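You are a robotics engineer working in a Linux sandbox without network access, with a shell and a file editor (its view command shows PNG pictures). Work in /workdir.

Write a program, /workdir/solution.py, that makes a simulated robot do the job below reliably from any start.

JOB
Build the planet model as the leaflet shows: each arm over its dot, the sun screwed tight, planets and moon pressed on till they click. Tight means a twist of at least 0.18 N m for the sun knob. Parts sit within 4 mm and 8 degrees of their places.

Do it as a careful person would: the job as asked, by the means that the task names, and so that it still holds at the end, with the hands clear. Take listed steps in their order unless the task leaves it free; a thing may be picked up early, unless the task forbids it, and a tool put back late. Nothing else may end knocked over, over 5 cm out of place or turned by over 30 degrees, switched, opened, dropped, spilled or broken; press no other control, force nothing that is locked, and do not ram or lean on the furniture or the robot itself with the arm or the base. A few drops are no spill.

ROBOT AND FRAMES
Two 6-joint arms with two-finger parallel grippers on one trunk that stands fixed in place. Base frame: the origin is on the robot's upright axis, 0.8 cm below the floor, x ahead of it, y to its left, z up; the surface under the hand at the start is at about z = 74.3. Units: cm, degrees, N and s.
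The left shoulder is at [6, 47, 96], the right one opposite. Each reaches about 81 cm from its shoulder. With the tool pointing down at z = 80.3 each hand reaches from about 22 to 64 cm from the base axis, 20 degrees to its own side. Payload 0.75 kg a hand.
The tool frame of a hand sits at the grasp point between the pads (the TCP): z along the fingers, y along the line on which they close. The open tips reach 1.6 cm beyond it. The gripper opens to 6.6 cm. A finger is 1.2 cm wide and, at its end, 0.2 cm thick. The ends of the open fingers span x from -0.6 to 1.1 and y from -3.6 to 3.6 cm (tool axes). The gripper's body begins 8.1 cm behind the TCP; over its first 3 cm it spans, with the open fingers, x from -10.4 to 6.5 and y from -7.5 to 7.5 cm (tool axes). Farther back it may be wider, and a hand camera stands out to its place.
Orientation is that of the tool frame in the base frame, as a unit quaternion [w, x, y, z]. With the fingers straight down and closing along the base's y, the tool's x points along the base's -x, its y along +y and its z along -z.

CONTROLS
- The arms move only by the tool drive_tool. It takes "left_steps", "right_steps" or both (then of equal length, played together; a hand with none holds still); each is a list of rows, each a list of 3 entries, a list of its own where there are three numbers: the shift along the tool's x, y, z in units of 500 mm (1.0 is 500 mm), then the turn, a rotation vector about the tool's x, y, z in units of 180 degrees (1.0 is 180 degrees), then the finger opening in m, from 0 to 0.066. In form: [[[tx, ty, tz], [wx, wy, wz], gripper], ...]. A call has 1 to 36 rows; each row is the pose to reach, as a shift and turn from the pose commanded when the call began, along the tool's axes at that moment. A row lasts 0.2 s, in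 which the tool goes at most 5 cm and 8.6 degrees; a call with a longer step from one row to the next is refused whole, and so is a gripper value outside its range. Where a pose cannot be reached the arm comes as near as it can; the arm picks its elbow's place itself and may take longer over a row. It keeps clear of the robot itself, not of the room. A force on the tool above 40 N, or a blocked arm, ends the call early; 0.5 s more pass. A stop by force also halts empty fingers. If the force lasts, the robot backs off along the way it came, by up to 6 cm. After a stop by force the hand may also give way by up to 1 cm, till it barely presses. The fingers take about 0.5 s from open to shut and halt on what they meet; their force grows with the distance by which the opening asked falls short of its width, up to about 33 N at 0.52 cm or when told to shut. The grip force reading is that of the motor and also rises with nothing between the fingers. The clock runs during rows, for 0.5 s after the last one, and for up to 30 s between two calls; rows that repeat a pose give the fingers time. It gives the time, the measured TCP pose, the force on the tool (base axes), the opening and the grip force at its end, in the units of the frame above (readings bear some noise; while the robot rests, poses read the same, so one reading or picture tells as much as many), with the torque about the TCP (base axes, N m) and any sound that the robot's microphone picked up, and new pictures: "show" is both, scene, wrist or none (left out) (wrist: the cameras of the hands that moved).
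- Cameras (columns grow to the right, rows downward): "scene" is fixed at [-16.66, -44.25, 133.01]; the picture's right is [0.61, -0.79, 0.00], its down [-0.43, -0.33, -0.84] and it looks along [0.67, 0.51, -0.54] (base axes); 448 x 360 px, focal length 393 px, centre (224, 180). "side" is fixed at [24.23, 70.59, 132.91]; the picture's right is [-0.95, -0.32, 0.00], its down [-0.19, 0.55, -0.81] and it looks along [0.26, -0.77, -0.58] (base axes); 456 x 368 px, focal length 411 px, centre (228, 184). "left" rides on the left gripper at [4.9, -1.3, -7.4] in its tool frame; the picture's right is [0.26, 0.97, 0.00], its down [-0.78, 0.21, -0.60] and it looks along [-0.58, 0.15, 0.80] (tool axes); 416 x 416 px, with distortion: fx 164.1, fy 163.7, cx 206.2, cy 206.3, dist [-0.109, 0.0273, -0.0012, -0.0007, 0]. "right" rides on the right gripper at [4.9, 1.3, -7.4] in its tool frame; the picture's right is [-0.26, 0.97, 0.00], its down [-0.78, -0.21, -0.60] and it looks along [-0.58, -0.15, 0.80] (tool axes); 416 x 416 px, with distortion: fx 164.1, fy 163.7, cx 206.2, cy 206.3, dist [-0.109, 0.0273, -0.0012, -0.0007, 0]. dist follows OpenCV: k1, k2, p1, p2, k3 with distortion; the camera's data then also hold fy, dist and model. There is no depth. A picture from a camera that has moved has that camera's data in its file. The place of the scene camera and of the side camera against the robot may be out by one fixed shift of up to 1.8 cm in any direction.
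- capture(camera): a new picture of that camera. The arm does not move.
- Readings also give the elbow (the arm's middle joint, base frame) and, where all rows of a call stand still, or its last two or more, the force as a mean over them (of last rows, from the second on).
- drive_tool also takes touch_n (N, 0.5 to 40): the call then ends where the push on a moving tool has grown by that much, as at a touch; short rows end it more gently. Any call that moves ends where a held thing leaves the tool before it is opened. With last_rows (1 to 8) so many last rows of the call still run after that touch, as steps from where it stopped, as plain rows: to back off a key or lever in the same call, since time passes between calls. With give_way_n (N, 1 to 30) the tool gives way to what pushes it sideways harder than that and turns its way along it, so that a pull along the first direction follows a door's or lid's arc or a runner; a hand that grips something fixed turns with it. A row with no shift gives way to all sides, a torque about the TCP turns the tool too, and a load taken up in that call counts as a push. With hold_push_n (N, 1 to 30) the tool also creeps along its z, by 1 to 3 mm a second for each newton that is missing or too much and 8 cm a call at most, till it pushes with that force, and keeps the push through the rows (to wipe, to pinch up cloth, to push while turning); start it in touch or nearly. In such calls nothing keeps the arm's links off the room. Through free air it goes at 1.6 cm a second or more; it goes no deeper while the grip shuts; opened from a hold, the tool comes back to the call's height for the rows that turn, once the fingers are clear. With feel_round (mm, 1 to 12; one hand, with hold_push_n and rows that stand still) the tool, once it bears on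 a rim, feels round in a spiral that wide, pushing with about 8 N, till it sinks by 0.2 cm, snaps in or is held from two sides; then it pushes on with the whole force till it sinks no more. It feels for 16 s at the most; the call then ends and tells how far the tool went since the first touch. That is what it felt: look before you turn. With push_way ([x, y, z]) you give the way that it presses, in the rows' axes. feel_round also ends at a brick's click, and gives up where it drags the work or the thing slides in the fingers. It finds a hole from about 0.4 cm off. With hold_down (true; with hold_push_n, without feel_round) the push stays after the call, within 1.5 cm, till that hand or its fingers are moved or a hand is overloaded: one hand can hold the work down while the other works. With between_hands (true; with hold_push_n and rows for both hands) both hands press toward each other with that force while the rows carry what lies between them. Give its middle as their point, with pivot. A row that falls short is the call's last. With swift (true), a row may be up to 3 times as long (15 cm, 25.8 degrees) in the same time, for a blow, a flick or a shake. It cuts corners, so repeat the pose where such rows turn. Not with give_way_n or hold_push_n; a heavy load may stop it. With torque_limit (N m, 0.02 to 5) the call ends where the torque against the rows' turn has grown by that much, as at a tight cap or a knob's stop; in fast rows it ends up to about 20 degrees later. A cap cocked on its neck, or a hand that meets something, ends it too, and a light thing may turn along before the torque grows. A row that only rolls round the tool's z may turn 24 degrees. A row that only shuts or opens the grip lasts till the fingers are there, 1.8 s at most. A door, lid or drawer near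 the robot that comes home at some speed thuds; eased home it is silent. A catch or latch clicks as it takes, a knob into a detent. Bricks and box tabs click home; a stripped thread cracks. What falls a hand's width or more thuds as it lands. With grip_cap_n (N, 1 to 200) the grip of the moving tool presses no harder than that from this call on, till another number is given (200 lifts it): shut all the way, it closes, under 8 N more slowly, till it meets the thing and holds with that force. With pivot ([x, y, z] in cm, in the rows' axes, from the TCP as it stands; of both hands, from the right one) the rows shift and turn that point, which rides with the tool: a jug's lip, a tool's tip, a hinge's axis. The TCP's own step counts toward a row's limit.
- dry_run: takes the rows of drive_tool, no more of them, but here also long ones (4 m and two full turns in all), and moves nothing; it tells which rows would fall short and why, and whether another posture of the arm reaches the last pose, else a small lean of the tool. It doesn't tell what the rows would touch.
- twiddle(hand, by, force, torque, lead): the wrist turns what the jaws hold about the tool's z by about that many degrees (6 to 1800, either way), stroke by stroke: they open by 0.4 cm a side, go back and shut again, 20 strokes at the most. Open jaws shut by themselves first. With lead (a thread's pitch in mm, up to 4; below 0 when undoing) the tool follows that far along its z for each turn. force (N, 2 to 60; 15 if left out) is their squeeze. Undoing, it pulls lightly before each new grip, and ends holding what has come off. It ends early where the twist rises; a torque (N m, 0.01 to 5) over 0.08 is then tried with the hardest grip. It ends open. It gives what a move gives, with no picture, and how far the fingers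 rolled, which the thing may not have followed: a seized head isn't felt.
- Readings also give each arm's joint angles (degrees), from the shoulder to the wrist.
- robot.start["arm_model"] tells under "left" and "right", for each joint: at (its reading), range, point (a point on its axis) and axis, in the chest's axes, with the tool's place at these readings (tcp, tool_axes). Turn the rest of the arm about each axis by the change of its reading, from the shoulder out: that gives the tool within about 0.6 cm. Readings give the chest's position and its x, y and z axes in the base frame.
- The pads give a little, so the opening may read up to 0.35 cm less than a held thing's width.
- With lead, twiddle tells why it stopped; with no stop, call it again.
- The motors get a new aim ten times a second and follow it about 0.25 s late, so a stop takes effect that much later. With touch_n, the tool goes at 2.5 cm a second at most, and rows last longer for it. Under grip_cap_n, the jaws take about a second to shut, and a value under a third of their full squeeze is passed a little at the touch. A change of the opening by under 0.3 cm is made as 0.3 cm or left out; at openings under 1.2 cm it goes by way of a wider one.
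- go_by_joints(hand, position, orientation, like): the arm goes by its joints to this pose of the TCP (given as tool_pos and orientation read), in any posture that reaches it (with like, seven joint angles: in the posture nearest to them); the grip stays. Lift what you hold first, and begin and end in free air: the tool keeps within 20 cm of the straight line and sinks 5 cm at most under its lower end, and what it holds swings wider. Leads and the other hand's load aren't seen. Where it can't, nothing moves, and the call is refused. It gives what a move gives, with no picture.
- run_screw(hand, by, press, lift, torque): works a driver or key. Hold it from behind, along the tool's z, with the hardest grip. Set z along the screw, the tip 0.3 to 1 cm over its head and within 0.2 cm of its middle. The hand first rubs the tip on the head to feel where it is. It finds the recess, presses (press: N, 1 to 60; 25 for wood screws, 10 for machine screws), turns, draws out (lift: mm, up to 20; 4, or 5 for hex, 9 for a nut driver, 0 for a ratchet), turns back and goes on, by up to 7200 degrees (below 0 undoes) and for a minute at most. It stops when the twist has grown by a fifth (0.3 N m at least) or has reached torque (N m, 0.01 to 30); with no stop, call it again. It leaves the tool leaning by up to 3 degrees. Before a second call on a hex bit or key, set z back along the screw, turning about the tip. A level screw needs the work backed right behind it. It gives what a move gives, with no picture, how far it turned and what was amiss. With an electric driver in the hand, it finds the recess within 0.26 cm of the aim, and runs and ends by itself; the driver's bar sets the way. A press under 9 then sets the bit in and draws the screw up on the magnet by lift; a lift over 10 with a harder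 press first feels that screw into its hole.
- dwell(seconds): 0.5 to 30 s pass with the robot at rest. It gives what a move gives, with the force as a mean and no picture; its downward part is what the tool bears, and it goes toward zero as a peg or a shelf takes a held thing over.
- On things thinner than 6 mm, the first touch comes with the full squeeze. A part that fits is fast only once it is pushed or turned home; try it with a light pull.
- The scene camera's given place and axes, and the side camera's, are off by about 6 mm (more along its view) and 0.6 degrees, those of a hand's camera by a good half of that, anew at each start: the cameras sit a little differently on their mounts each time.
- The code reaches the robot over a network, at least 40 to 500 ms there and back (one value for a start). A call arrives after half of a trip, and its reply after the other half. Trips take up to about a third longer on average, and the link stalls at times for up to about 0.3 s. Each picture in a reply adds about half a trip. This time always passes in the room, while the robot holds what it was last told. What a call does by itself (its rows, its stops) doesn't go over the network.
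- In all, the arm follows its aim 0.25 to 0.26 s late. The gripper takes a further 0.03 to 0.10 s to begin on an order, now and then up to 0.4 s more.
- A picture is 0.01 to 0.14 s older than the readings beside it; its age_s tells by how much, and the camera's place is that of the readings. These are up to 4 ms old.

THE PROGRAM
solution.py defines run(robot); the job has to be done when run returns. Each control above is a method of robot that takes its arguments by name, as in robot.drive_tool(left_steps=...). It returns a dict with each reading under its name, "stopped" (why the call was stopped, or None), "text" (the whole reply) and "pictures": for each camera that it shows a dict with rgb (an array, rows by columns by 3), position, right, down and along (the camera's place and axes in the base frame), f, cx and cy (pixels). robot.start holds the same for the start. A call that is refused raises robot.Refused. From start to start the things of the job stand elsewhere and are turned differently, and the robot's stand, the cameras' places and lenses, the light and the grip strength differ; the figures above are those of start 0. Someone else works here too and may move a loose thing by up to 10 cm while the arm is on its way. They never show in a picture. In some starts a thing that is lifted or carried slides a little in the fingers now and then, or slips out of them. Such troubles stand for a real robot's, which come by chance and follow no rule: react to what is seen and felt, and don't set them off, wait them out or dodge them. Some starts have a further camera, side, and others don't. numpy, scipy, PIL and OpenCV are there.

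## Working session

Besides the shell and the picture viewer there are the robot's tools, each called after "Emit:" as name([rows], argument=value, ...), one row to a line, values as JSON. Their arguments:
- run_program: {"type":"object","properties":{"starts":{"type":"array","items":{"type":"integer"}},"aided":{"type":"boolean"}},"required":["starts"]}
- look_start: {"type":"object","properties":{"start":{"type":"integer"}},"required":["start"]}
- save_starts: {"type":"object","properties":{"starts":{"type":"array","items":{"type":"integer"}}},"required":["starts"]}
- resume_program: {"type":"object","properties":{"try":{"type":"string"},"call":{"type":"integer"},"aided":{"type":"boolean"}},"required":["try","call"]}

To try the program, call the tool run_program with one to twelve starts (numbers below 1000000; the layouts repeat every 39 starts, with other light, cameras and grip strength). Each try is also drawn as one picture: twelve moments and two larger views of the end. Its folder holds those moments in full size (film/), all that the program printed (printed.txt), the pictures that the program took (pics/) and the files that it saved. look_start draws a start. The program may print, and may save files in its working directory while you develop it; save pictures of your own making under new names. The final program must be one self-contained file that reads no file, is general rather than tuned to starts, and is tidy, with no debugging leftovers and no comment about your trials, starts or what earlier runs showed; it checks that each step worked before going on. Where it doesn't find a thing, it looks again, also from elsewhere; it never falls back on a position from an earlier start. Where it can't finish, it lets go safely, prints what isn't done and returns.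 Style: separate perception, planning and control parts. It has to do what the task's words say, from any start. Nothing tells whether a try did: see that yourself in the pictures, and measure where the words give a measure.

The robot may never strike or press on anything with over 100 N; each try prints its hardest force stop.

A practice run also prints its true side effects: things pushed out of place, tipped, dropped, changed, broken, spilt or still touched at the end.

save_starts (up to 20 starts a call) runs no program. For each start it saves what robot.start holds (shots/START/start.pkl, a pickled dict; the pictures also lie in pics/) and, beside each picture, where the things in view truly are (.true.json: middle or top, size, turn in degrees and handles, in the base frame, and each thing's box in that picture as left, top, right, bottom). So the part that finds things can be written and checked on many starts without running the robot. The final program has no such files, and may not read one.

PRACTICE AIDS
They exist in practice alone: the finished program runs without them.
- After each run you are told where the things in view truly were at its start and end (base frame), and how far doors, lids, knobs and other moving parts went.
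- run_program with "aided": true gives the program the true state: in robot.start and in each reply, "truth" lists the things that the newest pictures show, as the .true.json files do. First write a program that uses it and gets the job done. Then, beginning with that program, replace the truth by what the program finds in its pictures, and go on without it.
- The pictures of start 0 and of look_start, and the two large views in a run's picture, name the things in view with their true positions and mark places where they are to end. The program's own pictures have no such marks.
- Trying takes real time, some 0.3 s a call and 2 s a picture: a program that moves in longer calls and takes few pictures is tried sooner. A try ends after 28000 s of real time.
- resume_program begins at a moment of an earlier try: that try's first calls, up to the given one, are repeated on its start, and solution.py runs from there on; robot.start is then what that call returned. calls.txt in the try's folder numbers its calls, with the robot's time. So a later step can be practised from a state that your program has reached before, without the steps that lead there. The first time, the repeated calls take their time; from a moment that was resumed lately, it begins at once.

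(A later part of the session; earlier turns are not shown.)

```bash
cd /workdir && cat src/d_view.py src/e_find.py
```

```text
# ======================================================================================
# Perception: where the hand is
# ======================================================================================

# Cross-sections of a finger: z, least and greatest x, inner and outer y beyond the opening.
FINGER = np.array([[-8.1, -2.4, 2.4, 0.7, 3.0],
                   [-6.0, -2.6, 2.8, 0.7, 3.0],
                   [-5.2, -2.55, 2.8, 0.66, 3.0],
                   [-4.0, -2.11, 1.98, 0.54, 2.66],
                   [1.6, -0.1, 0.84, -0.01, 0.24]])


def finger_section(z):
    return [np.interp(z, FINGER[:, 0], column) for column in FINGER.T[1:]]


def finger_corners(z, width, side):
    """The four corners of a finger's cross-section, in the tool's frame."""
    near, far, inner, outer = finger_section(z)
    return np.array([[x, side * (y + width / 2), z] for x in (near, far) for y in (inner, outer)])


def tone(rgb):
    """Colours as brightness, redness and blueness, scaled so that distances are telling."""
    mixture = np.array([[0.33, 1.4, 0], [0.34, -1.4, -1.1], [0.33, 0, 1.1]])
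    return (np.log(np.asarray(rgb) + 20.0) @ mixture).astype(np.float32)


class View:
    """A picture, its lens and the pose of its camera."""

    def __init__(self, picture):
        self.rgb = np.asarray(picture["rgb"], np.float32)
        self.focal = np.array([picture["f"], picture.get("fy", picture["f"])])
        self.centre = np.array([picture["cx"], picture["cy"]]) - 0.35
        self.distortion = np.array(picture.get("dist", np.zeros(5)), float)
        axes = np.array([picture["right"], picture["down"], picture["along"]]).T
        self.pose = pose(picture["position"], Rotation.from_matrix(axes).as_matrix())
        self.clear, self.located = np.ones(self.rgb.shape[:2], np.uint8), False
        mat = self.rgb[mat_mask(self.rgb)]
        self.tones = tone(self.rgb * (MAT_COLOUR / np.median(mat, 0) if len(mat) > 500 else 1))

    @property
    def position(self):
        return self.pose[:3, 3]

    def project(self, points):
        local = apply(inverse(self.pose), points)
        x, y = np.moveaxis(np.clip(local[..., :2] / np.maximum(local[..., 2:], 1e-3), -4, 4), -1, 0)
        k1, k2, p1, p2, k3 = self.distortion
        r = x * x + y * y
        gain = 1 + r * (k1 + r * (k2 + r * k3))
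        bent = np.stack([x * gain + 2 * p1 * x * y + p2 * (r + 2 * x * x),
                         y * gain + 2 * p2 * x * y + p1 * (r + 2 * y * y)], -1)
        return bent * self.focal + self.centre

    def rays(self, pixels):
        """The sight lines of pixels (n x 2), in the camera's axes."""
        if not len(pixels):
            return np.zeros((0, 3))
        flat = cv2.undistortPointsIter(((pixels - self.centre) / self.focal)[:, None], np.eye(3),
                                       self.distortion, None, None, (cv2.TERM_CRITERIA_COUNT, 20, 0))
        return np.c_[flat[:, 0], np.ones(len(flat))]

    def on_level(self, rays, height):
        """Where sight lines meet a level plane."""
        ways = rays @ self.pose[:3, :3].T
        return self.position + ways * (height - self.position[2]) / np.minimum(ways[..., 2:], -1e-3)

    def sample(self, pixels, image=None):
        image = self.rgb if image is None else image
        pixels = np.asarray(pixels, np.float32)
        count = pixels.size // 2
        table = np.resize(pixels, (count // 1024 + 1, 1024, 2))
        values = cv2.remap(image, table, None, cv2.INTER_LINEAR)
        return values.reshape(-1, *image.shape[2:])[:count].reshape(pixels.shape[:-1] + image.shape[2:])

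    def shows(self, pixels):
        """Whether pixels lie in the picture and are not covered by the gripper."""
        return self.sample(pixels, self.clear) > 0

    def mask(self, corners):
        cv2.fillConvexPoly(self.clear, cv2.convexHull(np.round(self.project(corners)).astype(np.int32)), 0)

    def mask_gripper(self, tool, width):
        levels, self.clear = np.arange(-8.1, 1.7, 0.485), np.ones_like(self.clear)
        for side, (low, high) in product((-1, 1), zip(levels, levels[1:])):
            self.mask(apply(tool, np.r_[finger_corners(low, width, side), finger_corners(high, width, side)]))
        self.clear[int(self.project(apply(tool, [-2.6, 0, -6.5]))[1]):] = 0
        self.clear = cv2.erode(self.clear, np.ones((3, 3)), borderValue=0)


def fit_mount(view, width):
    """The camera's pose on the gripper, from the long edges of the two fingers.

    view shows the mean of several pictures, and its pose is the nominal one in the
    tool's frame.
    """
    edges = []
    for side in (-1, 1):
        for corner, top, way in ((0, -4.7, -1), (3, -2.3, 1)):
            edges += [[finger_corners(z + 0.05 * k * side * way, width, side)[corner] for k in (0, 1)]
                      for z in np.linspace(top, 1.2, 14)]
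    edges = np.array(edges)
    grey = np.log(view.rgb.mean(-1) + 60)

    def contrast(shifts, blur):
        pixels = view.project(edges - shifts[:, None, None])
        across = unit(pixels[:, :, 1] - pixels[:, :, 0])[..., ::-1] * [blur, -blur]
        image = cv2.GaussianBlur(grey, (0, 0), blur)
        steps = view.sample(pixels[:, :, 0] - across, image) - view.sample(pixels[:, :, 0] + across, image)
        return np.tanh(steps / 0.3).mean(1)

    shift = np.zeros(3)
    for step, count, blur in ((0.15, 9, 3.0), (0.05, 4, 1.5), (0.015, 4, 1.0)):
        shifts = shift + step * np.array(list(product(range(-count, count + 1), repeat=3)))
        shift = shifts[contrast(shifts, blur).argmax()]
    return shifted(view.pose, shift)


def mat_mask(rgb):
    red, green, blue = np.moveaxis(cv2.GaussianBlur(rgb, (0, 0), 0.8) + 4, -1, 0)
    return (green > 1.2 * red) & (green > 1.1 * blue) & (blue > 0.42 * green) & (green > 25)


def dial_mask(rgb):
    red, green, blue = np.moveaxis(cv2.medianBlur(rgb, 5) + 4, -1, 0)
    return (blue > 1.25 * red) & (blue > 1.3 * green) & (blue > 35)


def printed_lines(view, ground, margin, strength):
    """Points of thin bright lines on a ground: sight lines through each point, through a
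    pixel along its line and through a pixel across it (3 x n x 3)."""
    ground = cv2.morphologyEx(ground.astype(np.uint8), cv2.MORPH_CLOSE, np.ones((5, 5)))
    ground = cv2.erode(ground, np.ones((margin, margin))) > 0
    grey = np.log(view.rgb.sum(-1) + 20)
    dx, dy, xx, xy, yy = (ndimage.gaussian_filter(grey, 1.1, order=order)
                          for order in ((0, 1), (1, 0), (0, 2), (1, 1), (2, 0)))
    spread = np.hypot((xx - yy) / 2, xy)
    across, along = (xx + yy) / 2 - spread, (xx + yy) / 2 + spread
    weight = np.maximum(-across, 0) * ground
    angle = 0.5 * np.arctan2(cv2.GaussianBlur(-2 * xy * weight, (0, 0), 2),
                             cv2.GaussianBlur((yy - xx) * weight, (0, 0), 2))
    nx, ny = np.cos(angle), np.sin(angle)
    bend = xx * nx * nx + 2 * xy * nx * ny + yy * ny * ny
    offset = -(dx * nx + dy * ny) / np.minimum(bend, -1e-6)
    found = (ground & (bend < -strength) & (np.abs(along) < -0.5 * across)
             & (np.abs(offset) * np.maximum(np.abs(nx), np.abs(ny)) < 0.55))
    found &= bend <= np.sort(bend[found])[:4000].max(initial=-np.inf)
    normals = np.stack([nx[found], ny[found]], -1)
    pixels = np.argwhere(found)[:, ::-1] + normals * offset[found][:, None]
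    rays = np.array([view.rays(pixels + step) for step in (0, normals[:, ::-1] * [1, -1], normals)])
    return rays[:, unit(rays[0]) @ view.pose[2, :3] < -0.3]


def convergence(ways, direction):
    """How sharply sight lines gather on straight lines that run in a direction."""
    side = unit(np.cross(Z, direction))
    angles = np.degrees(np.arctan2(ways @ side, ways @ np.cross(side, direction)))
    counts = np.bincount(((angles + 180) * 4).astype(int)).astype(float)
    return np.square(ndimage.gaussian_filter1d(counts, 1.5, order=1)).sum()


def acquire_grid(view, lines):
    """Correct a rough camera pose by the grid, up to a shift by whole cells."""
    rotation = view.pose[:3, :3]
    runs = np.abs((np.cross(lines[0], lines[1]) @ rotation.T)[:, :2]).argmin(1)
    for swings in (np.arange(-14, 14.1), np.arange(-2, 2.1, 0.25)):
        scores = []
        for axis in (0, 1):
            ways = lines[0, runs == axis] @ rotation.T
            scores.append([[convergence(ways, turn(Z * yaw + np.eye(3)[1 - axis] * tip)[:, axis])
                            for tip in swings] for yaw in swings])
        yaw = np.max(scores, 2).sum(0).argmax()
        about_y, about_x = np.argmax(scores, 2)[:, yaw]
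        rotation = turn(-swings[[about_x, about_y, yaw]]) @ rotation
    heights = np.maximum(view.position[2] + np.linspace(-4, 4, 240), 0.7 * view.position[2])
    waves = []
    for axis in (0, 1):
        crossing = lines[0, runs != axis] @ rotation.T
        reach = np.outer(heights, crossing[:, axis] / -crossing[:, 2])
        waves.append(np.exp(2j * np.pi * reach / GRID_PITCH).sum(1))
    best = np.abs(waves).sum(0).argmax()
    phase = -np.angle(waves)[:, best] * GRID_PITCH / (2 * np.pi)
    place = view.position[:2] + wrap(phase - view.position[:2], GRID_PITCH)
    view.pose = pose(np.r_[place, heights[best]], rotation)


def vote_dial_centre(view, rings):
    """The common centre of the dial's rings, or None."""
    points, along, _ = view.on_level(rings, DIAL_TOP)
    inward = np.cross(unit(along - points), Z)
    votes = (points + inward * np.r_[RING_RADII, -RING_RADII][:, None, None]).reshape(-1, 3)
    bins = [middle + np.arange(-50, 50, 0.2) for middle in view.position[:2]]
    count = cv2.GaussianBlur(np.histogram2d(votes[:, 0], votes[:, 1], bins)[0], (0, 0), 1.5)
    row, column = np.unravel_index(count.argmax(), count.shape)
    return np.array([bins[0][row], bins[1][column]]) + 0.1 if count.max() > 5 else None


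def line_errors(view, lines, centre=None):
    """How many pixels line points miss the grid by, or the rings about centre; also the
    slopes of that against the camera's pose (6) and the centre (2)."""
    points, along, across = view.on_level(lines, 0.0 if centre is None else DIAL_TOP)
    if centre is None:
        normals = np.eye(3)[np.abs(along - points)[:, :2].argmin(1)]
        misses = wrap((points * normals).sum(1), GRID_PITCH)
    else:
        radial = points - np.r_[centre, DIAL_TOP]
        normals, radii = unit(radial), length(radial)
        misses = radii - RING_RADII[np.abs(radii[:, None] - RING_RADII).argmin(1)]
    pixel = np.maximum(np.abs(((across - points) * normals).sum(1)), 0.06)
    sights = points - view.position
    slopes = normals - np.outer((normals * sights).sum(1) / sights[:, 2], Z)
    slopes = np.c_[slopes, np.radians(np.cross(sights, slopes)), -normals[:, :2] * (centre is not None)]
    usable = (np.abs((unit(along - points) * normals).sum(1)) < 0.25) & (pixel < 0.35)
    return (misses / pixel)[usable], (slopes / pixel[:, None])[usable]


def refine_on_lines(view, spread, grid, rings, centre):
    """Fit the camera's pose, known to the covariance spread, and the dial's centre.

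    Gives the centre, the picture's information on the pose, and how many more points lie
    on the grid, and on the rings, than just beside them.
    """
    guess, prior = view.pose, np.eye(8)
    prior[:6, :6] = np.linalg.inv(spread)
    for scale in (6, 5, 4, 4, 3, 2, 1.5, 1, 1, 0.8):
        sets = line_errors(view, grid), line_errors(view, rings, centre)
        information, pull = np.zeros((8, 8)), prior @ np.r_[difference(view.pose, guess), 0, 0]
        for (errors, slopes), trust in zip(sets, (0.15, 0.6)):
            weighted = slopes.T * robust_weights(errors, scale) * trust
            information += weighted @ slopes
            pull += weighted @ errors
        step = -np.linalg.solve(information + prior, pull)
        view.pose, centre = nudged(view.pose, step), centre + step[6:]
    shared = information[:6, 6:] @ np.linalg.solve(information[6:, 6:] + np.eye(2), information[6:, :6])
    hits = [np.histogram(np.abs(errors), [0, 0.8, 1.6, 5])[0] @ [1, 0, -1] for errors, _ in sets]
    return centre, information[:6, :6] - shared, hits


Fix = namedtuple("Fix", "information centre")


def locate(view, spread, centre):
    """Set view.pose from the printed lines; centre is where the dial was last seen.

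    Gives a Fix, whose centre is None if the dial is not in view, or None on failure.
    """
    grid = printed_lines(view, mat_mask(view.rgb), 7, 0.006)
    rings = printed_lines(view, dial_mask(view.rgb), 3, 0.03)
    guess, unsure = view.pose, np.trace(spread[:2, :2]) > 0.3 ** 2
    for afresh in (True,) if unsure or centre is None else (False, True):
        view.pose, start = guess, centre
        if afresh and grid.shape[1] > 400:
            acquire_grid(view, grid)
        voted = vote_dial_centre(view, rings)
        if voted is not None and unsure and centre is not None:
            cells = np.round((centre - voted) / GRID_PITCH) * GRID_PITCH
            view.pose, start = shifted(view.pose, np.r_[cells, 0]), voted + cells
        elif voted is not None and (centre is None or length(voted - centre) > 0.4):
            start = voted
        elif centre is None or np.trace(spread[:2, :2]) > 0.8 ** 2:
            break
        found, information, (on_grid, on_rings) = refine_on_lines(view, 4 * spread, grid, rings, start)
        dial_seen = on_rings > max(250, 0.3 * rings.shape[1])
        if on_grid > max(200 if afresh else 70, 0.15 * grid.shape[1]) or (dial_seen and grid.shape[1] < 600):
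            return Fix(information, found if dial_seen else None)
    view.pose = guess
    return None


class Calibration:
    """A Kalman filter for how joint readings map to the gripper's true pose on the mat.

    The state: the robot's place (6), the joints' offsets (6), their sag under weight (6),
    their scale errors (6) and the seat of the gripper on the wrist (6).
    """

    PRIOR = np.r_[[3, 3, 2, 0.3, 0.3, 8], [1, 1.5, 1.5, 3, 3, 4], [0, 0.15, 0.3, 0.4, 0.4, 0],
                  [0.008] * 6, [0.6] * 3, [0.4] * 3]
    DRIFT = np.r_[[0.05] * 3, [0] * 3, [0.04] * 3, [0.12] * 3, [0] * 18]
    NOISE = np.r_[[0.015] * 3, [0.04] * 3]

    def __init__(self, linkage, stand):
        self.linkage, self.stand = linkage, stand
        self.state, self.covariance = np.zeros(30), np.diag(self.PRIOR ** 2)
        self.last_joints = None

    def base(self):
        """The pose of the robot's base frame."""
        return nudged(self.stand, self.state[:6])

    def joint_errors(self, joints, state, weight=None):
        weight = self.linkage.weight(joints) if weight is None else weight
        return state[6:12] + state[12:18] * weight + state[18:24] * joints

    def tool(self, joints, state=None, weight=None):
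        state = self.state if state is None else state
        wrist = self.linkage.forward(joints + self.joint_errors(joints, state, weight))
        return nudged(self.stand, state[:6]) @ wrist @ nudged(pose(), state[24:])

    def joints(self, tool):
        """The readings at which the gripper truly has this pose, or None."""
        true = self.linkage.solve(inverse(self.base()) @ tool @ inverse(nudged(pose(), self.state[24:])))
        if true is None:
            return None
        weight = self.linkage.weight(true - self.state[6:12])
        return (true - self.state[6:12] - self.state[12:18] * weight) / (1 + self.state[18:24])

    def slopes(self, joints, mount, state):
        weight = self.linkage.weight(joints)
        camera = self.tool(joints, state, weight) @ mount
        return camera, np.array([difference(self.tool(joints, state + 1e-4 * step, weight) @ mount, camera)
                                 for step in np.eye(30)]).T / 1e-4

    def predict(self, joints, mount):
        """The camera's likely pose and the covariance of that."""
        if self.last_joints is not None:
            travel = min(np.abs(joints - self.last_joints).sum() / 60, 1.0)
            self.covariance = self.covariance + np.diag(self.DRIFT ** 2) * (0.15 + travel)
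        self.last_joints = joints
        camera, slopes = self.slopes(joints, mount, self.state)
        return camera, slopes @ self.covariance @ slopes.T

    def correct(self, joints, mount, seen, information):
        noise = np.linalg.inv(information + 1e-3 * np.eye(6)) + np.diag(self.NOISE ** 2)
        state = self.state
        for _ in range(3):
            camera, slopes = self.slopes(joints, mount, state)
            gain = self.covariance @ slopes.T @ np.linalg.inv(slopes @ self.covariance @ slopes.T + noise)
            state = self.state + gain @ (difference(seen, camera) + slopes @ (state - self.state))
        self.state, self.covariance = state, self.covariance - gain @ slopes @ self.covariance

    def reseat(self, old_mount, new_mount):
        """Keep the camera's pose as it is while its place on the gripper is revised."""
        seat = nudged(pose(), self.state[24:]) @ old_mount @ inverse(new_mount)
        self.state[24:] = difference(seat, pose())



# ======================================================================================
# Perception: where the things are
# ======================================================================================

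def spread_of(shift, height, tilt, yaw):
    """The covariance of a pose from its standard deviations."""
    return np.diag(np.square([shift, shift, height, tilt, tilt, yaw]))


def edge_profiles(thing, frame, view, offsets):
    """For the thing's visible edge points: where they lie, their normals in the picture,
    and how steeply the colour changes across the edge at these offsets (pixels)."""
    points, directions = thing.outline(apply(inverse(frame), view.position))
    points = apply(frame, points)
    pixels = view.project(points)
    along = unit(view.project(points + 0.05 * directions @ frame[:3, :3].T) - pixels)
    normals = along[:, ::-1] * [1, -1]
    seen = view.shows(pixels - 2 * normals) & view.shows(pixels + 2 * normals)
    spots = pixels[seen, None] + offsets[:, None] * normals[seen, None]
    across, lengthwise = (length(view.sample(spots + 0.8 * way[seen, None], view.tones)
                                 - view.sample(spots - 0.8 * way[seen, None], view.tones))
                          for way in (normals, along))
    return points[seen], normals[seen], np.maximum(across - lengthwise, 0)


def fit_edges(thing, frame, views, spread, windows=(3, 3, 2, 2, 1.5, 1.2, 1.2, 1.2)):
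    """The pose near frame, known to the covariance spread, that lays the thing's edges on
    those in the pictures; windows are the widths (pixels) of the successive searches."""
    guess, prior = frame, np.linalg.inv(spread)
    for window in windows:
        information, pull = prior.copy(), prior @ difference(guess, frame)
        offsets = np.arange(-2.5 * window, 2.5 * window + 0.01, 0.5)
        for view in views:
            points, normals, steepness = edge_profiles(thing, frame, view, offsets)
            votes = np.square(steepness) * np.exp(-0.5 * (offsets / window) ** 2) + 1e-6
            misses = 1.3 * (votes @ offsets) / votes.sum(1)
            slopes = np.stack([((view.project(points + 0.01 * way) - view.project(points)) * normals).sum(1)
                               for way in np.eye(3)], 1) / 0.01
            slopes = np.c_[slopes, np.radians(np.cross(points - frame[:3, 3], slopes))]
            weighted = slopes.T * np.tanh(votes.max(1) / 0.03) * robust_weights(misses, 1.5 * window)
            information += weighted @ slopes
            pull += weighted @ misses
        frame = nudged(frame, np.linalg.solve(information, pull))
    return frame


def edge_support(thing, frame, views):
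    """For each visible edge point, from 0 to 1, how clearly an edge shows just there."""
    offsets = np.array([-0.5, 0.5, -4, 4])
    steepness = np.concatenate([edge_profiles(thing, frame, view, offsets)[2] for view in views])
    return np.tanh(np.maximum(steepness[:, :2].max(1) - steepness[:, 2:].min(1), 0) ** 2 / 0.02)


def best_views(views, point, count=7):
    """The nearest of the views that show a point from well above."""
    showing = [view for view in views
               if view.shows(view.project(point[None]))[0] and unit(view.position - point)[2] > 0.35]
    return sorted(showing, key=lambda view: length(view.position - point))[:count]


def resemblance(tones, colour):
    """From 0 to 1, how much tones are like a colour; strong colours vary more with the light."""
    tolerance = [0.7, 0.36, 0.36] + np.abs(tone(colour)) * [0, 0.25, 0.25]
    return np.exp(-np.square((tones - tone(colour)) / tolerance).sum(-1))


class Mosaic:
    """What most of the views agree on in level planes over a patch of the table."""

    STEP = 0.2

    def __init__(self, views, low, high):
        self.views, self.layers = views, {}
        self.points = np.stack(np.meshgrid(*(np.arange(a, b, self.STEP) for a, b in zip(low, high)), [0],
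                                           indexing="ij"), -1)[:, :, 0]

    def layer(self, height):
        height = round(height / 0.4) * 0.4
        if height not in self.layers:
            stack = []
            for view in self.views:
                pixels = view.project(self.points + Z * height)
                seen = view.shows(pixels) & (unit(view.position - self.points)[..., 2] > 0.5)
                stack.append(np.where(seen[..., None], view.sample(pixels, view.tones), np.float32(9)))
            stack = np.sort(stack, 0)
            middle = np.maximum((stack < 9).sum(0, keepdims=True) - 1, 0) // 2
            self.layers[height] = cv2.GaussianBlur(np.take_along_axis(stack, middle, 0)[0], (0, 0), 0.7)
        return self.layers[height]

    def discs(self, colour, radius, height, count):
        """The likeliest middles of discs of a colour that stand out from their surroundings."""
        layer = self.layer(height)
        alike, score = resemblance(layer, colour), []
        for way in spoke(np.arange(0, 360, 30.0))[:, :2] / self.STEP:
            inner, outer = (tuple(np.round(way * reach).astype(int)) for reach in (0.7 * radius, radius + 0.5))
            contrast = length(np.roll(layer, inner, (0, 1)) - np.roll(layer, outer, (0, 1)))
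            score.append(np.roll(alike, inner, (0, 1)) * np.tanh(contrast / 0.25))
        score = np.mean(np.sqrt(score), 0) ** 2
        peaks = (score == ndimage.maximum_filter(score, 9)) & (score > 0.15)
        return list(self.points[peaks][np.argsort(-score[peaks])[:count]] + Z * height)


def likeness(part, frame, views):
    """From 0 to 1, how well the part's colour shows where it would be."""
    face = part.radius * 0.72 * spoke(np.arange(0, 360, 30.0))
    face = apply(frame, face * 0.7 if part.round else face + Z * part.foot)
    tones = np.array([view.sample(view.project(face), view.tones) for view in views])
    shades = [part.colour] + BRASS_SHADES * (part.colour == HUB_COLOUR)
    return max(resemblance(np.median(tones, (0, 1)), shade) for shade in shades)


def merit(part, frame, views):
    """From 0 to 1, how well the pictures bear out the part at this pose."""
    if not views:
        return 0.0
    support = edge_support(part, frame, views)
    return support.sum() / (len(support) + 2 * len(views)) * likeness(part, frame, views) ** 0.5


def track(part, frame, views, spread):
    """The part's pose near frame, or None if the pictures do not show it there."""
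    best, most = None, 0.45
    for shift in np.r_[[[0, 0, 0]], 0.6 * spoke(np.arange(0, 360, 60.0))]:
        fitted = fit_edges(part, shifted(frame, shift), views, spread, (5, 4, 3, 3, 2, 2, 1.5, 1.2, 1.2, 1.2))
        worth = merit(part, fitted, views)
        if worth > most:
            best, most = fitted, worth + 0.03
        if most > 0.75:
            break
    return best


def look_alikes(part, mosaic, count):
    """Fitted poses of what may be this ball, collar or hub."""
    rise, yaws = (0 if part.round else part.foot), (0, 20, 40) if part.kind == "hub" else (0,)
    spread = spread_of(0.5, 0.5, 15 if len(part.edges) else 0.01, 15 if part.kind == "hub" else 0.01)
    radius = max(part.radius, length(part.body[:, :2]).max() + 0.3)
    for height in (part.foot + rise, min(part.foot, part.radius) + rise - MAT_THICKNESS):
        for point in mosaic.discs(part.colour, radius, height, count):
            views = best_views(mosaic.views, point)
            if len(views) > 1:
                yield max((fit_edges(part, pose(point - Z * rise, turn(Z * yaw)), views, spread) for yaw in yaws),
                          key=lambda fitted: merit(part, fitted, views))


def arms_on(hub, arms, views):
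    """For each arm, its best pose with its hub at this one, and the evidence for that."""
    def evidence(arm, frame):
        return (edge_support(arm, frame, views) - 0.4).sum() / (50 * len(views))

    views, spread = best_views(views, hub[:3, 3]), spread_of(0.1, 0.1, 5, 3)
    stub = make_hub(line([1.6, 0, 0], [3.8, 0, 0], ROD_RADIUS))
    start = max((fit_edges(stub, spun(hub, yaw), views, spread, (2, 2, 1.2)) for yaw in range(0, 360, 60)),
                key=lambda frame: evidence(stub, frame))
    level = pose(start[:3, 3], turn(Z * bearing(start[:3, 0])))
    for arm in arms:
        rolled = max((start @ pose(rotation=turn(X * roll)) for roll in range(-36, 37, 4)), key=partial(evidence, arm))
        frame = max((fit_edges(arm, guess, views, spread) for guess in (level, rolled)), key=partial(evidence, arm))
        yield arm, frame, evidence(arm, frame)


def find_parts(parts, mosaic, taken=()):
    """The poses of those parts that the mosaic shows, away from the spheres taken."""
    def free(frame):
        return not len(taken) or (length(taken[:, :3] - frame[:3, 3]) - taken[:, 3]).min() > 0.2

    offers, arms = [], [part for part in parts if part.kind == "arm"]
    for part in [part for part in parts if part.kind != "arm"] + [make_hub()] * bool(arms):
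        tried = []
        for frame in look_alikes(part, mosaic, 9 if part.kind == "hub" else 5):
            worth = merit(part, frame, best_views(mosaic.views, frame[:3, 3]))
            if worth < 0.4 or not free(frame):
                continue
            if part.kind != "hub":
                offers.append((part, frame, worth * (1 + part.body[:, 3].sum())))
            elif all(length(frame[:3, 3] - point) > 1 for point in tried):
                offers += [(arm, fitted, 10 + evidence)
                           for arm, fitted, evidence in arms_on(frame, arms, mosaic.views) if evidence > 0.25]
                tried.append(frame[:3, 3])
    found = {}
    for part, frame, _ in sorted(offers, key=lambda offer: -offer[2]):
        if part not in found and free(frame):
            found[part], taken = frame, np.r_[np.reshape(taken, (-1, 4)), part.spheres(frame)]
    return found


def find_leaflet(leaflet, mosaic):
    """The leaflet's pose, from the front edge of the paper that shows behind the mat."""
    layer = mosaic.layer(0.0)
    paper = (length(layer[..., 1:]) < 0.3) & (layer[..., 0] > tone(MAT_COLOUR)[0] + 0.3) & (layer[..., 0] < 8)
    labels, count = ndimage.label(ndimage.binary_opening(paper, iterations=2))
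    if not count:
        return None
    points = mosaic.points[labels == np.bincount(labels[labels > 0]).argmax()]
    yaw = max(np.arange(-30, 30.0), key=lambda a: np.percentile((points - points.mean(0)) @ spoke(a), 0.5))
    near, far = np.percentile(points @ turn(Z * yaw), [0.5, 99.5], axis=0)
    guess = pose(turn(Z * yaw) @ [near[0] - 0.4, (near[1] + far[1]) / 2, -MAT_THICKNESS], turn(Z * yaw))
    return fit_edges(leaflet, guess, mosaic.views, spread_of(2, 0.01, 0.01, 5), (9, 9, 6, 6, 4, 3, 2, 2))


def find_dial_yaw(centre, views):
    """The dial's turn, at which its coloured dots lie on the right rings."""
    yaws, scores = np.arange(0, 360, 0.5), []
    for (angle, _), radius in zip(ARMS.values(), RING_RADII):
        dots = np.r_[centre, DIAL_TOP] + radius * spoke(yaws + angle)
        spots = dots[:, None] + np.r_[0.45 * spoke(np.arange(0, 360, 30.0)), [[0, 0, 0]]]
        levels = []
        for view in best_views(views, np.r_[centre, DIAL_TOP]):
            pixels = view.project(spots)
            brightness = view.sample(pixels, view.tones)[..., 0]
            levels.append(np.clip(brightness - np.median(brightness), 0, 0.7) * view.shows(pixels))
        scores.append(np.square(np.mean(levels, 2)).mean(0))
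    return yaws[ndimage.gaussian_filter1d(np.sum(scores, 0), 4, mode="wrap").argmax()]


def find_mat(mosaic):
    """The mat's least and greatest corner."""
    green = length(mosaic.layer(0.0)[..., 1:] - tone(MAT_COLOUR)[1:]) < 0.35
    rows, columns = (np.flatnonzero(green.sum(axis) * mosaic.STEP > 8)[[0, -1]] for axis in (1, 0))
    return mosaic.points[rows, columns] - [Z * MAT_THICKNESS, Z * 0]


def find_clutter(mosaic, mat, known):
    """Spheres over the pegs and rests on the mat, apart from the spheres known."""
    layer = mosaic.layer(0.4) - tone(MAT_COLOUR)
    inside = ((mosaic.points > mat[0] + 1) & (mosaic.points < mat[1] - 1))[..., :2].all(-1)
    points = mosaic.points[(layer[..., 1] > 0.4) & (layer[..., 0] > 0.1) & (layer[..., 0] < 3) & inside]
    low = known[known[:, 2] < 3]
    apart = (length(points[:, None, :2] - low[:, :2]) - low[:, 3]).min(1) > 0.2
    return np.c_[points[apart] + 0.25 * Z, np.full(apart.sum(), 0.25)]
```

```bash
cd /workdir && cat src/f_plan.py src/g_hand.py
```

```text
# ======================================================================================
# Planning
# ======================================================================================

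PAD_MIDDLE, JAW_ROOM = 0.37, 1.2
GRIPPER_BODY = np.array([[[-2.7, -7.5, -9.8], [2.7, 7.5, -8.1]],
                         [[-3.5, -4.5, -21.0], [3.5, 4.5, -9.8]],
                         [[-11.2, -2.3, -14.0], [-6.0, 2.3, -9.5]],
                         [[-7.0, -2.3, -16.0], [-3.5, 2.3, -10.5]]])
GRIPPER_SPHERES = np.array([[0, 3.5, 0, 2], [0, -3.5, 0, 2], [0, 4.6, -4, 3], [0, -4.6, -4, 3],
                            [0, 4.5, -9, 4.2], [0, -4.5, -9, 4.2], [5.4, 0, -8.3, 3], [-8.4, 0, -12, 4.4],
                            [0, 0, -13, 6], [0, 0, -19, 6]])


def aim(heading, lean):
    """The tool's rotation with the fingers leaning toward a bearing, the camera on top."""
    return turn(Z * heading) @ turn(Y * (180 - lean)) @ turn(Z * 180)


def squared(part, hold):
    """The part's pose in the tool's frame once the pads have shut on it."""
    rotation = hold[:3, :3]
    if not part.round:
        across = bearing(rotation[1])
        if part.kind == "arm" and abs(wrap(across, 60)) < 15:
            across -= wrap(across, 60)
        rotation = swing(rotation @ spoke(across), Y) @ rotation
    return pose(hold[:3, 3] * [1, 0, 1], rotation)


def box_gaps(points, boxes):
    """The distances of points from boxes (least and greatest corner)."""
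    return length(np.maximum(np.maximum(boxes[:, 0] - points[:, None], points[:, None] - boxes[:, 1]), 0))


@lru_cache
def gripper_shape(width):
    """Boxes that hold the gripper, and points on its outermost edges."""
    levels = [-8.1, -5.2, -4, -3, -2, -1.2, -0.5, 0.1, 0.6, 1.0, 1.3, 1.6]
    sections = np.array([[finger_corners(z, width, side) for z in levels] for side in (-1, 1)])
    slabs = np.concatenate([sections[:, 1:], sections[:, :-1]], 2).reshape(-1, 8, 3)
    corners = [corner for box in GRIPPER_BODY for corner in product(*box.T)]
    return np.r_[GRIPPER_BODY, np.stack([slabs.min(1), slabs.max(1)], 1)], np.r_[corners, sections.reshape(-1, 3)]


class Scene:
    """What is known of the table."""

    def __init__(self):
        self.parts, self.dial, self.leaflet = make_parts(), make_dial(), make_leaflet()
        self.mat = np.array([[-100, -100, -MAT_THICKNESS], [100, 100, 0]])
        self.clutter = np.zeros((0, 4))

    def obstacles(self, without=None):
        things = [thing for thing in self.parts + [self.dial, self.leaflet]
                  if thing.pose is not None and thing is not without]
        return np.concatenate([thing.spheres() for thing in things] + [self.clutter])

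    def headroom(self, points):
        """How far points are from the mat and the table."""
        return np.minimum(box_gaps(points, self.mat[None])[:, 0], points[:, 2] + MAT_THICKNESS)

    def move_dial(self, frame):
        """Take note of the dial's new pose; what is fitted goes with it."""
        for part in self.parts:
            if part.fitted:
                part.pose = frame @ inverse(self.dial.pose) @ part.pose
        self.dial.pose = frame

    def arm_of(self, ball):
        return self.parts[list(ARMS).index("earth" if ball.name == "moon" else ball.name)]

    def seat(self, part):
        """The part's pose in the finished model."""
        if part.kind == "arm":
            return spun(shifted(self.dial.pose, Z * hub_height(part.name)), ARMS[part.name][0])
        if part.kind == "ball":
            arm = self.arm_of(part)
            return arm.pose @ pose([ARMS[arm.name][1][part.name == "moon"], 0,
                                    CUP_TOP - hub_height(arm.name) + part.foot])
        return shifted(self.dial.pose, Z * (POST_SHOULDER + COLLAR_HEIGHT * part.round + part.foot))


Move = namedtuple("Move", "cost hand grasp source target")


class Planner:
    """Chooses hands, grasps and ways. A grasp is the tool's pose in the part's frame."""

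    def __init__(self, scene, hands):
        self.scene, self.hands = scene, hands
        self.random = np.random.default_rng(0)

    def surroundings(self, hand, without=None, parked=False):
        """Spheres over all that a hand must avoid: the things, the robot's beam, and the
        other arm where it is, or else parked."""
        base = hand.calibration.base()
        spheres = beads(*apply(base, [[7, -56, 86], [7, 56, 86]]), 8.0)
        other, = (other for other in self.hands if other is not hand)
        joints = other.home if parked else other.joints
        pivots = apply(base, other.linkage.chain(joints)[0])
        spheres += beads(pivots[2], pivots[3], 6.0) + [[*apply(base, [6, y, 94]), 10] for y in (-47, 47)]
        gripper = np.c_[apply(other.calibration.tool(joints), GRIPPER_SPHERES[:, :3]), GRIPPER_SPHERES[:, 3]]
        return np.r_[spheres, gripper, self.scene.obstacles(without)]

    def clearance(self, hand, tool, width, spheres):
        """The gripper's least distance from the spheres; nearness to the table counts less."""
        boxes, corners = gripper_shape(round(width, 1))
        room = 6 * self.scene.headroom(apply(tool, corners)).min()
        local = apply(inverse(tool), spheres[:, :3])
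        near = box_gaps(local, np.array([[boxes[:, 0].min(0), boxes[:, 1].max(0)]]))[:, 0] < spheres[:, 3] + 3
        camera = length(local[near] - apply(hand.mount, -Z)) - 1.5
        gaps = np.minimum(box_gaps(local[near], boxes).min(1), camera) - spheres[near, 3]
        return gaps.min(initial=min(room, 3))

    @staticmethod
    def load_clearance(load, spheres, axes=3):
        """The least gap between two sets of spheres; with two axes, as seen from above."""
        near = spheres[length(spheres[:, :3] - load[0, :3]) < spheres[:, 3] + 20]
        return (cdist(load[:, :axes], near[:, :axes]) - load[:, 3:] - near[:, 3]).min(initial=3)

    @staticmethod
    def strain(hand, joints):
        """The cost of a posture; infinite near a joint's limit, a straight elbow or wrist."""
        if joints is None:
            return np.inf
        low, high = hand.linkage.limits.T
        margins = np.minimum(joints - np.maximum(low, [-110, -90, 20, -125, 6, -180]),
                             np.minimum(high, [110, 90, 160, 125, 180, 180]) - joints)
        return np.inf if margins.min() < 2 else np.square([3, 3, 3, 3, 5, 3] / margins).sum() + (34 / joints[2]) ** 5

    def station_cost(self, hand, part, frame, grasp, spheres, rise):
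        """The cost of going straight down to a part at frame and up again, empty or laden."""
        tool, cost, room = frame @ grasp, 0.0, 3.0
        for height in (0, rise):
            cost += self.strain(hand, hand.calibration.joints(shifted(tool, Z * height)))
            if cost == np.inf:
                return cost
        spheres = np.r_[spheres, part.spheres(frame)[length(part.body[:, :3]) > 1.3]]
        for height in [0, 0.6] + list(np.arange(1.5, rise + 1, 1.5)):
            room = min(room, self.clearance(hand, shifted(tool, Z * height), part.span + JAW_ROOM, spheres))
            if room < 0.15:
                return np.inf
        return cost + 0.6 / room

    @staticmethod
    def rise(part, frame):
        """How far a part has to go straight up to be free of the model or of its neighbours."""
        return max(POST_TOP + part.foot + 2 - frame[2, 3], 4) if frame[2, 3] - part.foot > DIAL_TOP + 0.6 else 6

    @staticmethod
    def grasp_with(part, frame, rotation):
        """The grasp of a part at frame by a tool so turned, high enough to clear the ground."""
        pad = np.array([PAD_MIDDLE, 0, part.depth])
        tip_drop = ((pad - finger_corners(1.6, 0, 1)[::2]) @ rotation[2]).max()
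        lift = max(tip_drop + 0.2 - part.rest_height(frame), 0)
        return inverse(frame) @ pose(frame[:3, 3] + Z * lift - rotation @ pad, rotation)

    def grasps(self, part, frame):
        """The grasps of a part, with their costs. Best is a lean that has the camera above
        the part, and a hub taken by its flats."""
        if part.round and frame[2, 2] < 0.95:
            ways = product(range(0, 360, 20), range(-45, 50, 10))
        else:
            headings = (-150, -60, -30, 0, 30, 60, 150, 180) if part.kind == "arm" else (0,)
            frame, ways = pose(), product(headings, (-45, -35, -25, -12, 0, 12, 22, 30, 35, 40))
        for heading, lean in ways:
            cost = 3 * np.tanh(((lean - 32) / 25) ** 2) + 1.5 * (part.kind == "arm" and heading % 60 == 0)
            yield cost, self.grasp_with(part, frame, aim(heading, lean))

    @staticmethod
    def variants(part, frame):
        """The poses that are the same as this one for a part that is round about its z."""
        return [frame] if part.kind == "arm" or (part.round and frame[2, 2] < 0.95) else [spun(frame, angle) for angle in range(0, 360, 15)]

    def stations(self, hand, part, frames, grasp, spheres):
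        costs = [self.station_cost(hand, part, frame, grasp, spheres, self.rise(part, frame)) for frame in frames]
        return [(cost, frame, hand.calibration.joints(frame @ grasp))
                for cost, frame in zip(costs, frames) if cost < np.inf]

    def holds(self, part, frame):
        """For each hand and grasp that can get at the part there: cost, hand, grasp, stations."""
        result = []
        for hand in self.hands:
            spheres = self.surroundings(hand, part, parked=True)
            for cost, grasp in self.grasps(part, frame):
                stations = self.stations(hand, part, self.variants(part, frame), grasp, spheres)
                result += [(cost, hand, grasp, stations)] * bool(stations)
        return result

    def link(self, part, holds, frame):
        """The cheapest move from one of the holds to frame, or None."""
        moves, spheres = [], {hand: self.surroundings(hand, part, parked=True) for hand in self.hands}
        for cost, hand, grasp, stations in holds:
            ends = self.stations(hand, part, self.variants(part, frame), grasp, spheres[hand])
            moves += [Move(cost + a + b + np.square((p - q) / 250).sum(), hand, grasp, source, target)
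                      for (a, source, p), (b, target, q) in product(stations, ends)]
        return min(moves, key=lambda move: move.cost, default=None)

    def free_places(self, part, rotations, around):
        """Poses at which a part can be set down on the mat or the dial, scattered about a point."""
        spheres, (low, high), centre = self.scene.obstacles(part), self.scene.mat, self.scene.dial.pose[:3, 3]
        for _ in range(3000):
            place = np.r_[around[:2] + self.random.normal(0, 13, 2), 0]
            on_dial = length(place - centre) < DIAL_RADIUS
            frame = pose(place, turn(Z * self.random.uniform(0, 360)) @ self.random.choice(rotations))
            frame = shifted(frame, Z * (part.rest_height(frame) + on_dial * DIAL_TOP))
            load = part.spheres(frame)
            if on_dial:
                borne = length(load[:, :2] - centre[:2]).max() < DIAL_RADIUS - 1.5
            else:
                borne = ((load[:, :2] > low[:2] + 2) & (load[:, :2] < high[:2] - 2)).all()
            if borne and self.load_clearance(load, spheres[spheres[:, 2] > on_dial - 0.5], 2) > 1:
                yield frame

    def next_move(self, part):
        """The move that brings a part to its seat, or else to a place from which one can.

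        Gives the move and whether it ends at the seat.
        """
        seat, holds = self.scene.seat(part), self.holds(part, part.pose)
        direct = self.link(part, holds, seat)
        if direct is not None and direct.cost < 7:
            return direct, True
        options, endings = [(direct.cost - 6, direct)] if direct else [], self.holds(part, seat)
        if not holds or not endings:
            raise Blocked(f"no hand can get at the {part}" + " in its seat" * bool(holds))
        rotations = [np.eye(3)] + [part.pose[:3, :3]] * bool(part.round and part.pose[2, 2] < 0.8)
        for count, place in enumerate(self.free_places(part, rotations, seat[:3, 3] - 5 * X)):
            second = self.link(part, endings, place) if place[2, 2] > 0.95 else \
                self.link(part, self.holds(part, place), seat)
            first = second and self.link(part, holds, place)
            if first:
                options.append((first.cost + second.cost + 3 * (place[2, 2] < 0.95), first))
            if count * len(options) > 250 or count > 400:
                break
        if not options:
            raise Blocked(f"no way to bring the {part} to its seat")
        move = min(options, key=lambda option: option[0])[1]
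        return move, move is direct

    def sweep(self, knob):
        """The hand, the grasp and the bearings of the best clockwise stroke round the knob."""
        strokes = []
        for hand, lean in product(self.hands, (-55, -45, -32, -15, 0, 30, 50)):
            spheres, grasp = self.surroundings(hand, knob, parked=True), self.grasp_with(knob, pose(), aim(0, lean))
            angles, worth, roll = [], 0, None
            for angle in range(360, -360, -7):
                frame = pose(knob.pose[:3, 3], turn(Z * angle))
                cost = self.station_cost(hand, knob, frame, grasp, spheres, 0)
                last, roll = roll, hand.calibration.joints(frame @ grasp)[5] if cost < 4 else None
                if last is None or roll is None or abs(roll - last) > 20:
                    angles, worth = [], 0
                if roll is not None:
                    angles, worth = angles + [angle], worth + 2 - cost
                    strokes.append((worth, hand, grasp, angles))
                if worth < 0:
                    angles, worth = [], 0
        if not strokes:
            raise Blocked(f"no hand can turn the {knob}")
        return max(strokes, key=lambda stroke: stroke[0])[1:]

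    def viewpoint(self, hand, point, elevations, distances, shun=(), extra=np.zeros((0, 4))):
        """The joints of a free posture from which the hand's camera sees a point, as near as
        may be, and not along the level directions to shun; None if there is none."""
        spheres, offers = np.r_[self.surroundings(hand), extra], []
        for heading, elevation, distance, glance in product(range(0, 360, 20), elevations, distances, (12, 36, 56)):
            rotation = aim(heading, glance + elevation - 90)
            sight = rotation @ unit(turn(-Y * glance)[:, 2] + 0.1 * hand.sign * Y)
            tool = pose(point - distance * sight - rotation @ hand.mount[:3, 3], rotation)
            joints = hand.calibration.joints(tool)
            cost = self.strain(hand, joints) + distance / 4 + sum(4 * sight[:2] @ way[:2] for way in shun)
            if cost < np.inf and tool[2, 3] > 3:
                offers.append((cost + np.abs(joints - hand.joints).sum() / 200, tool, joints))
        return next((joints for _, tool, joints in sorted(offers, key=lambda offer: offer[0])
                     if self.clearance(hand, tool, 6.6, spheres) > 1.5), None)

    def route(self, hand, goal):
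        """Joint waypoints that take a hand, with what it holds, to goal through free air."""
        spheres = self.surroundings(hand, hand.load)

        def room(joints):
            tool = hand.calibration.tool(joints)
            gap = min(self.clearance(hand, tool, hand.width, spheres), tool[2, 3] - 2)
            if hand.load is None:
                return gap
            load = hand.load.spheres(tool @ hand.hold)
            return min(gap, self.load_clearance(load, spheres), (load[:, 2] - load[:, 3]).min())

        def free(start, end, margin):
            travel = np.abs(end - start) @ [1.1, 1.1, 0.8, 0.35, 0.35, 0.22]
            return all(room(joints) >= margin for joints in np.linspace(start, end, int(travel / 1.5) + 2))

        def raised(joints, height):
            higher = hand.calibration.joints(shifted(hand.calibration.tool(joints), Z * height))
            return joints if self.strain(hand, higher) == np.inf or abs(higher[5] - joints[5]) > 90 else higher

        margin = min(1.8, 0.8 * room(hand.joints), 0.8 * room(goal))
        for first, second in sorted(product((0, 5, 10, 16), repeat=2), key=sum):
            path = [hand.joints, raised(hand.joints, first), raised(goal, second), goal]
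            if all(free(*leg, margin) for leg in zip(path, path[1:])):
                return path[1:]
        for _ in range(150):
            first, second = self.random.uniform(0, 16, 2)
            via = hand.home + self.random.normal(0, [15, 8, 8, 10, 15, 0])
            via[0] += self.random.uniform() * ((hand.joints[0] + goal[0]) / 2 - via[0])
            path = [hand.joints, raised(hand.joints, first), np.r_[via[:5], hand.joints[5]],
                    np.r_[via[:5], goal[5]], raised(goal, second), goal]
            if all(free(*leg, margin) for leg in zip(path, path[1:])):
                return path[1:]
        raise Setback(f"no free way for the {hand.side} hand")

# ======================================================================================
# Control: one hand
# ======================================================================================

class Hand:
    """Drives one arm in joint space, making up for the sag and the friction of its joints."""

    FRICTION = np.array([0.2, 0.15, 0.2, 0.15, 0.12, 0.25])
    LOAD_FRICTION = np.array([0, 0.07, 0.05, 0, 0, 0])
    LEAST_STEP = np.array([0.035, 0.06, 0.08, 0.12, 0.1, 0.3])
    SAG = np.array([0, -0.16, -0.16, 0, 0, 0])
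    COMPLIANCE = np.array([0.28, 0.28, 0.28, 1.0, 1.0, 2.0])

    def __init__(self, robot, side, stand):
        self.robot, self.side = robot, side
        self.sign = 1 if side == "left" else -1
        self.linkage = Linkage(robot.start["arm_model"][side], np.round(robot.start["chest position"], 1))
        self.calibration = Calibration(self.linkage, stand)
        self.read(robot.start)
        self.command, self.opening = self.joints, self.width
        self.mount = inverse(self.linkage.forward(self.joints)) @ View(robot.start["pictures"][side]).pose
        self.slack = np.array([-self.FRICTION, self.FRICTION])
        self.home = self.linkage.solve(pose([34, self.sign * 42, 106], aim(180, 0)))
        self.in_step, self.load, self.hold = False, None, None

    def read(self, reply):
        def reading(name):
            return reply[f"{self.side}_{name}"]

        self.reply, self.width, self.force = reply, reading("width"), np.array(reading("wrist_force"))
        rounded = np.delete(reading("joint angles"), 2) * self.linkage.signs
        pivots, axes, tool = self.linkage.chain(rounded)
        slopes = np.radians(np.cross(axes, tool[:3, 3] - pivots))
        miss = reading("tool_pos") - tool[:3, 3]
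        self.joints = rounded + slopes @ np.linalg.solve(slopes.T @ slopes + 0.06 * np.eye(3), miss)

    @property
    def tool(self):
        """The gripper's true pose on the mat."""
        return self.calibration.tool(self.joints)

    def posture(self, tool):
        joints = self.calibration.joints(tool)
        if joints is None:
            raise Setback(f"a place is out of the {self.side} hand's reach")
        return joints

    def jump(self, joints):
        """Go to joints by an absolute order, after which the commanded pose is known."""
        goal = self.linkage.forward(joints)
        self.read(self.robot.go_by_joints(
            hand=self.side, position=goal[:3, 3].tolist(),
            orientation=np.roll(Rotation.from_matrix(goal[:3, :3]).as_quat(), 1).tolist(),
            like=np.insert(joints * self.linkage.signs, 2, 0).tolist()))
        self.command, self.in_step = joints, not self.reply["stopped"]

    def send(self, commands, **options):
        """Play joint commands, one a row."""
        for first in range(0, len(commands), 36):
            batch = commands[first:first + 36]
            origin = inverse(self.linkage.forward(self.command))
            steps = [origin @ self.linkage.forward(command) for command in batch]
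            rows = [[(step[:3, 3] / 50).tolist(), (turn_vector(step[:3, :3]) / 180).tolist(),
                     min(float(self.opening) / 100, 0.066)] for step in steps]
            self.read(self.robot.drive_tool(**{f"{self.side}_steps": rows}, **options))
            self.command = batch[-1]
            if self.reply["stopped"]:
                self.command, self.in_step = self.joints, False
                raise Setback(self.reply["stopped"])

    def idle_command(self, joints):
        """The command at which the joints rest here without straining against friction."""
        return joints + self.SAG * self.linkage.weight(joints) + self.slack.mean(0)

    def follow(self, path, pace=4.0, learn=0.25, push=(0, 0, 0), **options):
        """Run through a path of joint values, at most pace cm a row, exerting the force push.

        In free air, learn is the share of the final miss that is put down to friction.
        """
        points = [self.joints]
        for goal in path:
            start = points[-1]
            marks = [self.linkage.forward(joints) for joints in np.linspace(start, goal, 7)]
            steps = np.array([difference(b, a) for a, b in zip(marks, marks[1:])])
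            rows = max(6 * length(steps[:, :3]).max() / pace, 0.82 * length(steps[:, 3:]).max(),
                       np.abs(goal - start).max() / 10)
            points += list(np.linspace(start, goal, int(rows) + 2)[1:])
        points = [joints + self.COMPLIANCE * self.linkage.torques(joints, push) for joints in points]
        rest, commands = self.joints, []
        for joints in points[1:]:
            ways = np.sign(joints - rest) * (np.abs(joints - rest) > self.LEAST_STEP)
            rest = np.where(ways, joints, rest)
            friction = (self.slack[1] - self.slack[0]) / 2 + self.LOAD_FRICTION * np.abs(self.linkage.weight(rest))
            commands.append(self.idle_command(rest) + ways * np.maximum(friction, 0.01))
        self.send(self.eased(commands), **options)
        self.slack += learn * np.clip(rest - self.joints, -0.7, 0.7) * [ways < 0, ways > 0]

    def glide(self, tool, pace=1.0, **manner):
        """Take the gripper to a pose on a straight line."""
        start = self.tool
        step = difference(tool, start)
        shares = np.linspace(0, 1, int(max(length(step[:3]) / pace, length(step[3:]) / 4)) + 2)[1:]
        path = [self.posture(nudged(start, share * step)) for share in shares]
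        if np.abs(np.diff([self.joints] + path, axis=0)).max() > 60:
            raise Setback(f"the {self.side} hand cannot go straight there")
        self.follow(path, 1.2 * pace, **manner)

    def settle(self, tool, tolerance=0.07, tries=6):
        """Glide to a pose through free air, and correct what friction leaves over."""
        for _ in range(tries):
            miss = difference(tool, self.tool)
            if length(miss * [1, 1, 0.3, 0.03, 0.03, 0.03]) < tolerance:
                break
            self.glide(tool)

    def dipped(self, joints, depth):
        """The joints after the shoulder alone has lowered the gripper, which it does very straight."""
        return joints + [0, np.degrees(depth / self.linkage.torques(joints, -100 * Z)[1]), 0, 0, 0, 0]

    def eased(self, commands):
        """The commands, with rows put in where a step would be too long for one row."""
        result = [self.command]
        for command in commands:
            step = difference(self.linkage.forward(command), self.linkage.forward(result[-1]))
            rows = int(max(length(step[:3]) / 4.5, length(step[3:]) / 7.5)) + 1
            result += list(np.linspace(result[-1], command, rows + 1)[1:])
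        return result[1:]

    def set_opening(self, opening, **options):
        """Let the joints rest, then move the fingers."""
        self.send([self.idle_command(self.joints)])
        self.opening = opening
        self.send([self.command] * 2, **options)

    def remount(self, mount):
        self.calibration.reseat(self.mount, mount)
        self.mount = mount

    def picture(self):
        return View(self.robot.capture(camera=self.side)["pictures"][self.side])
```

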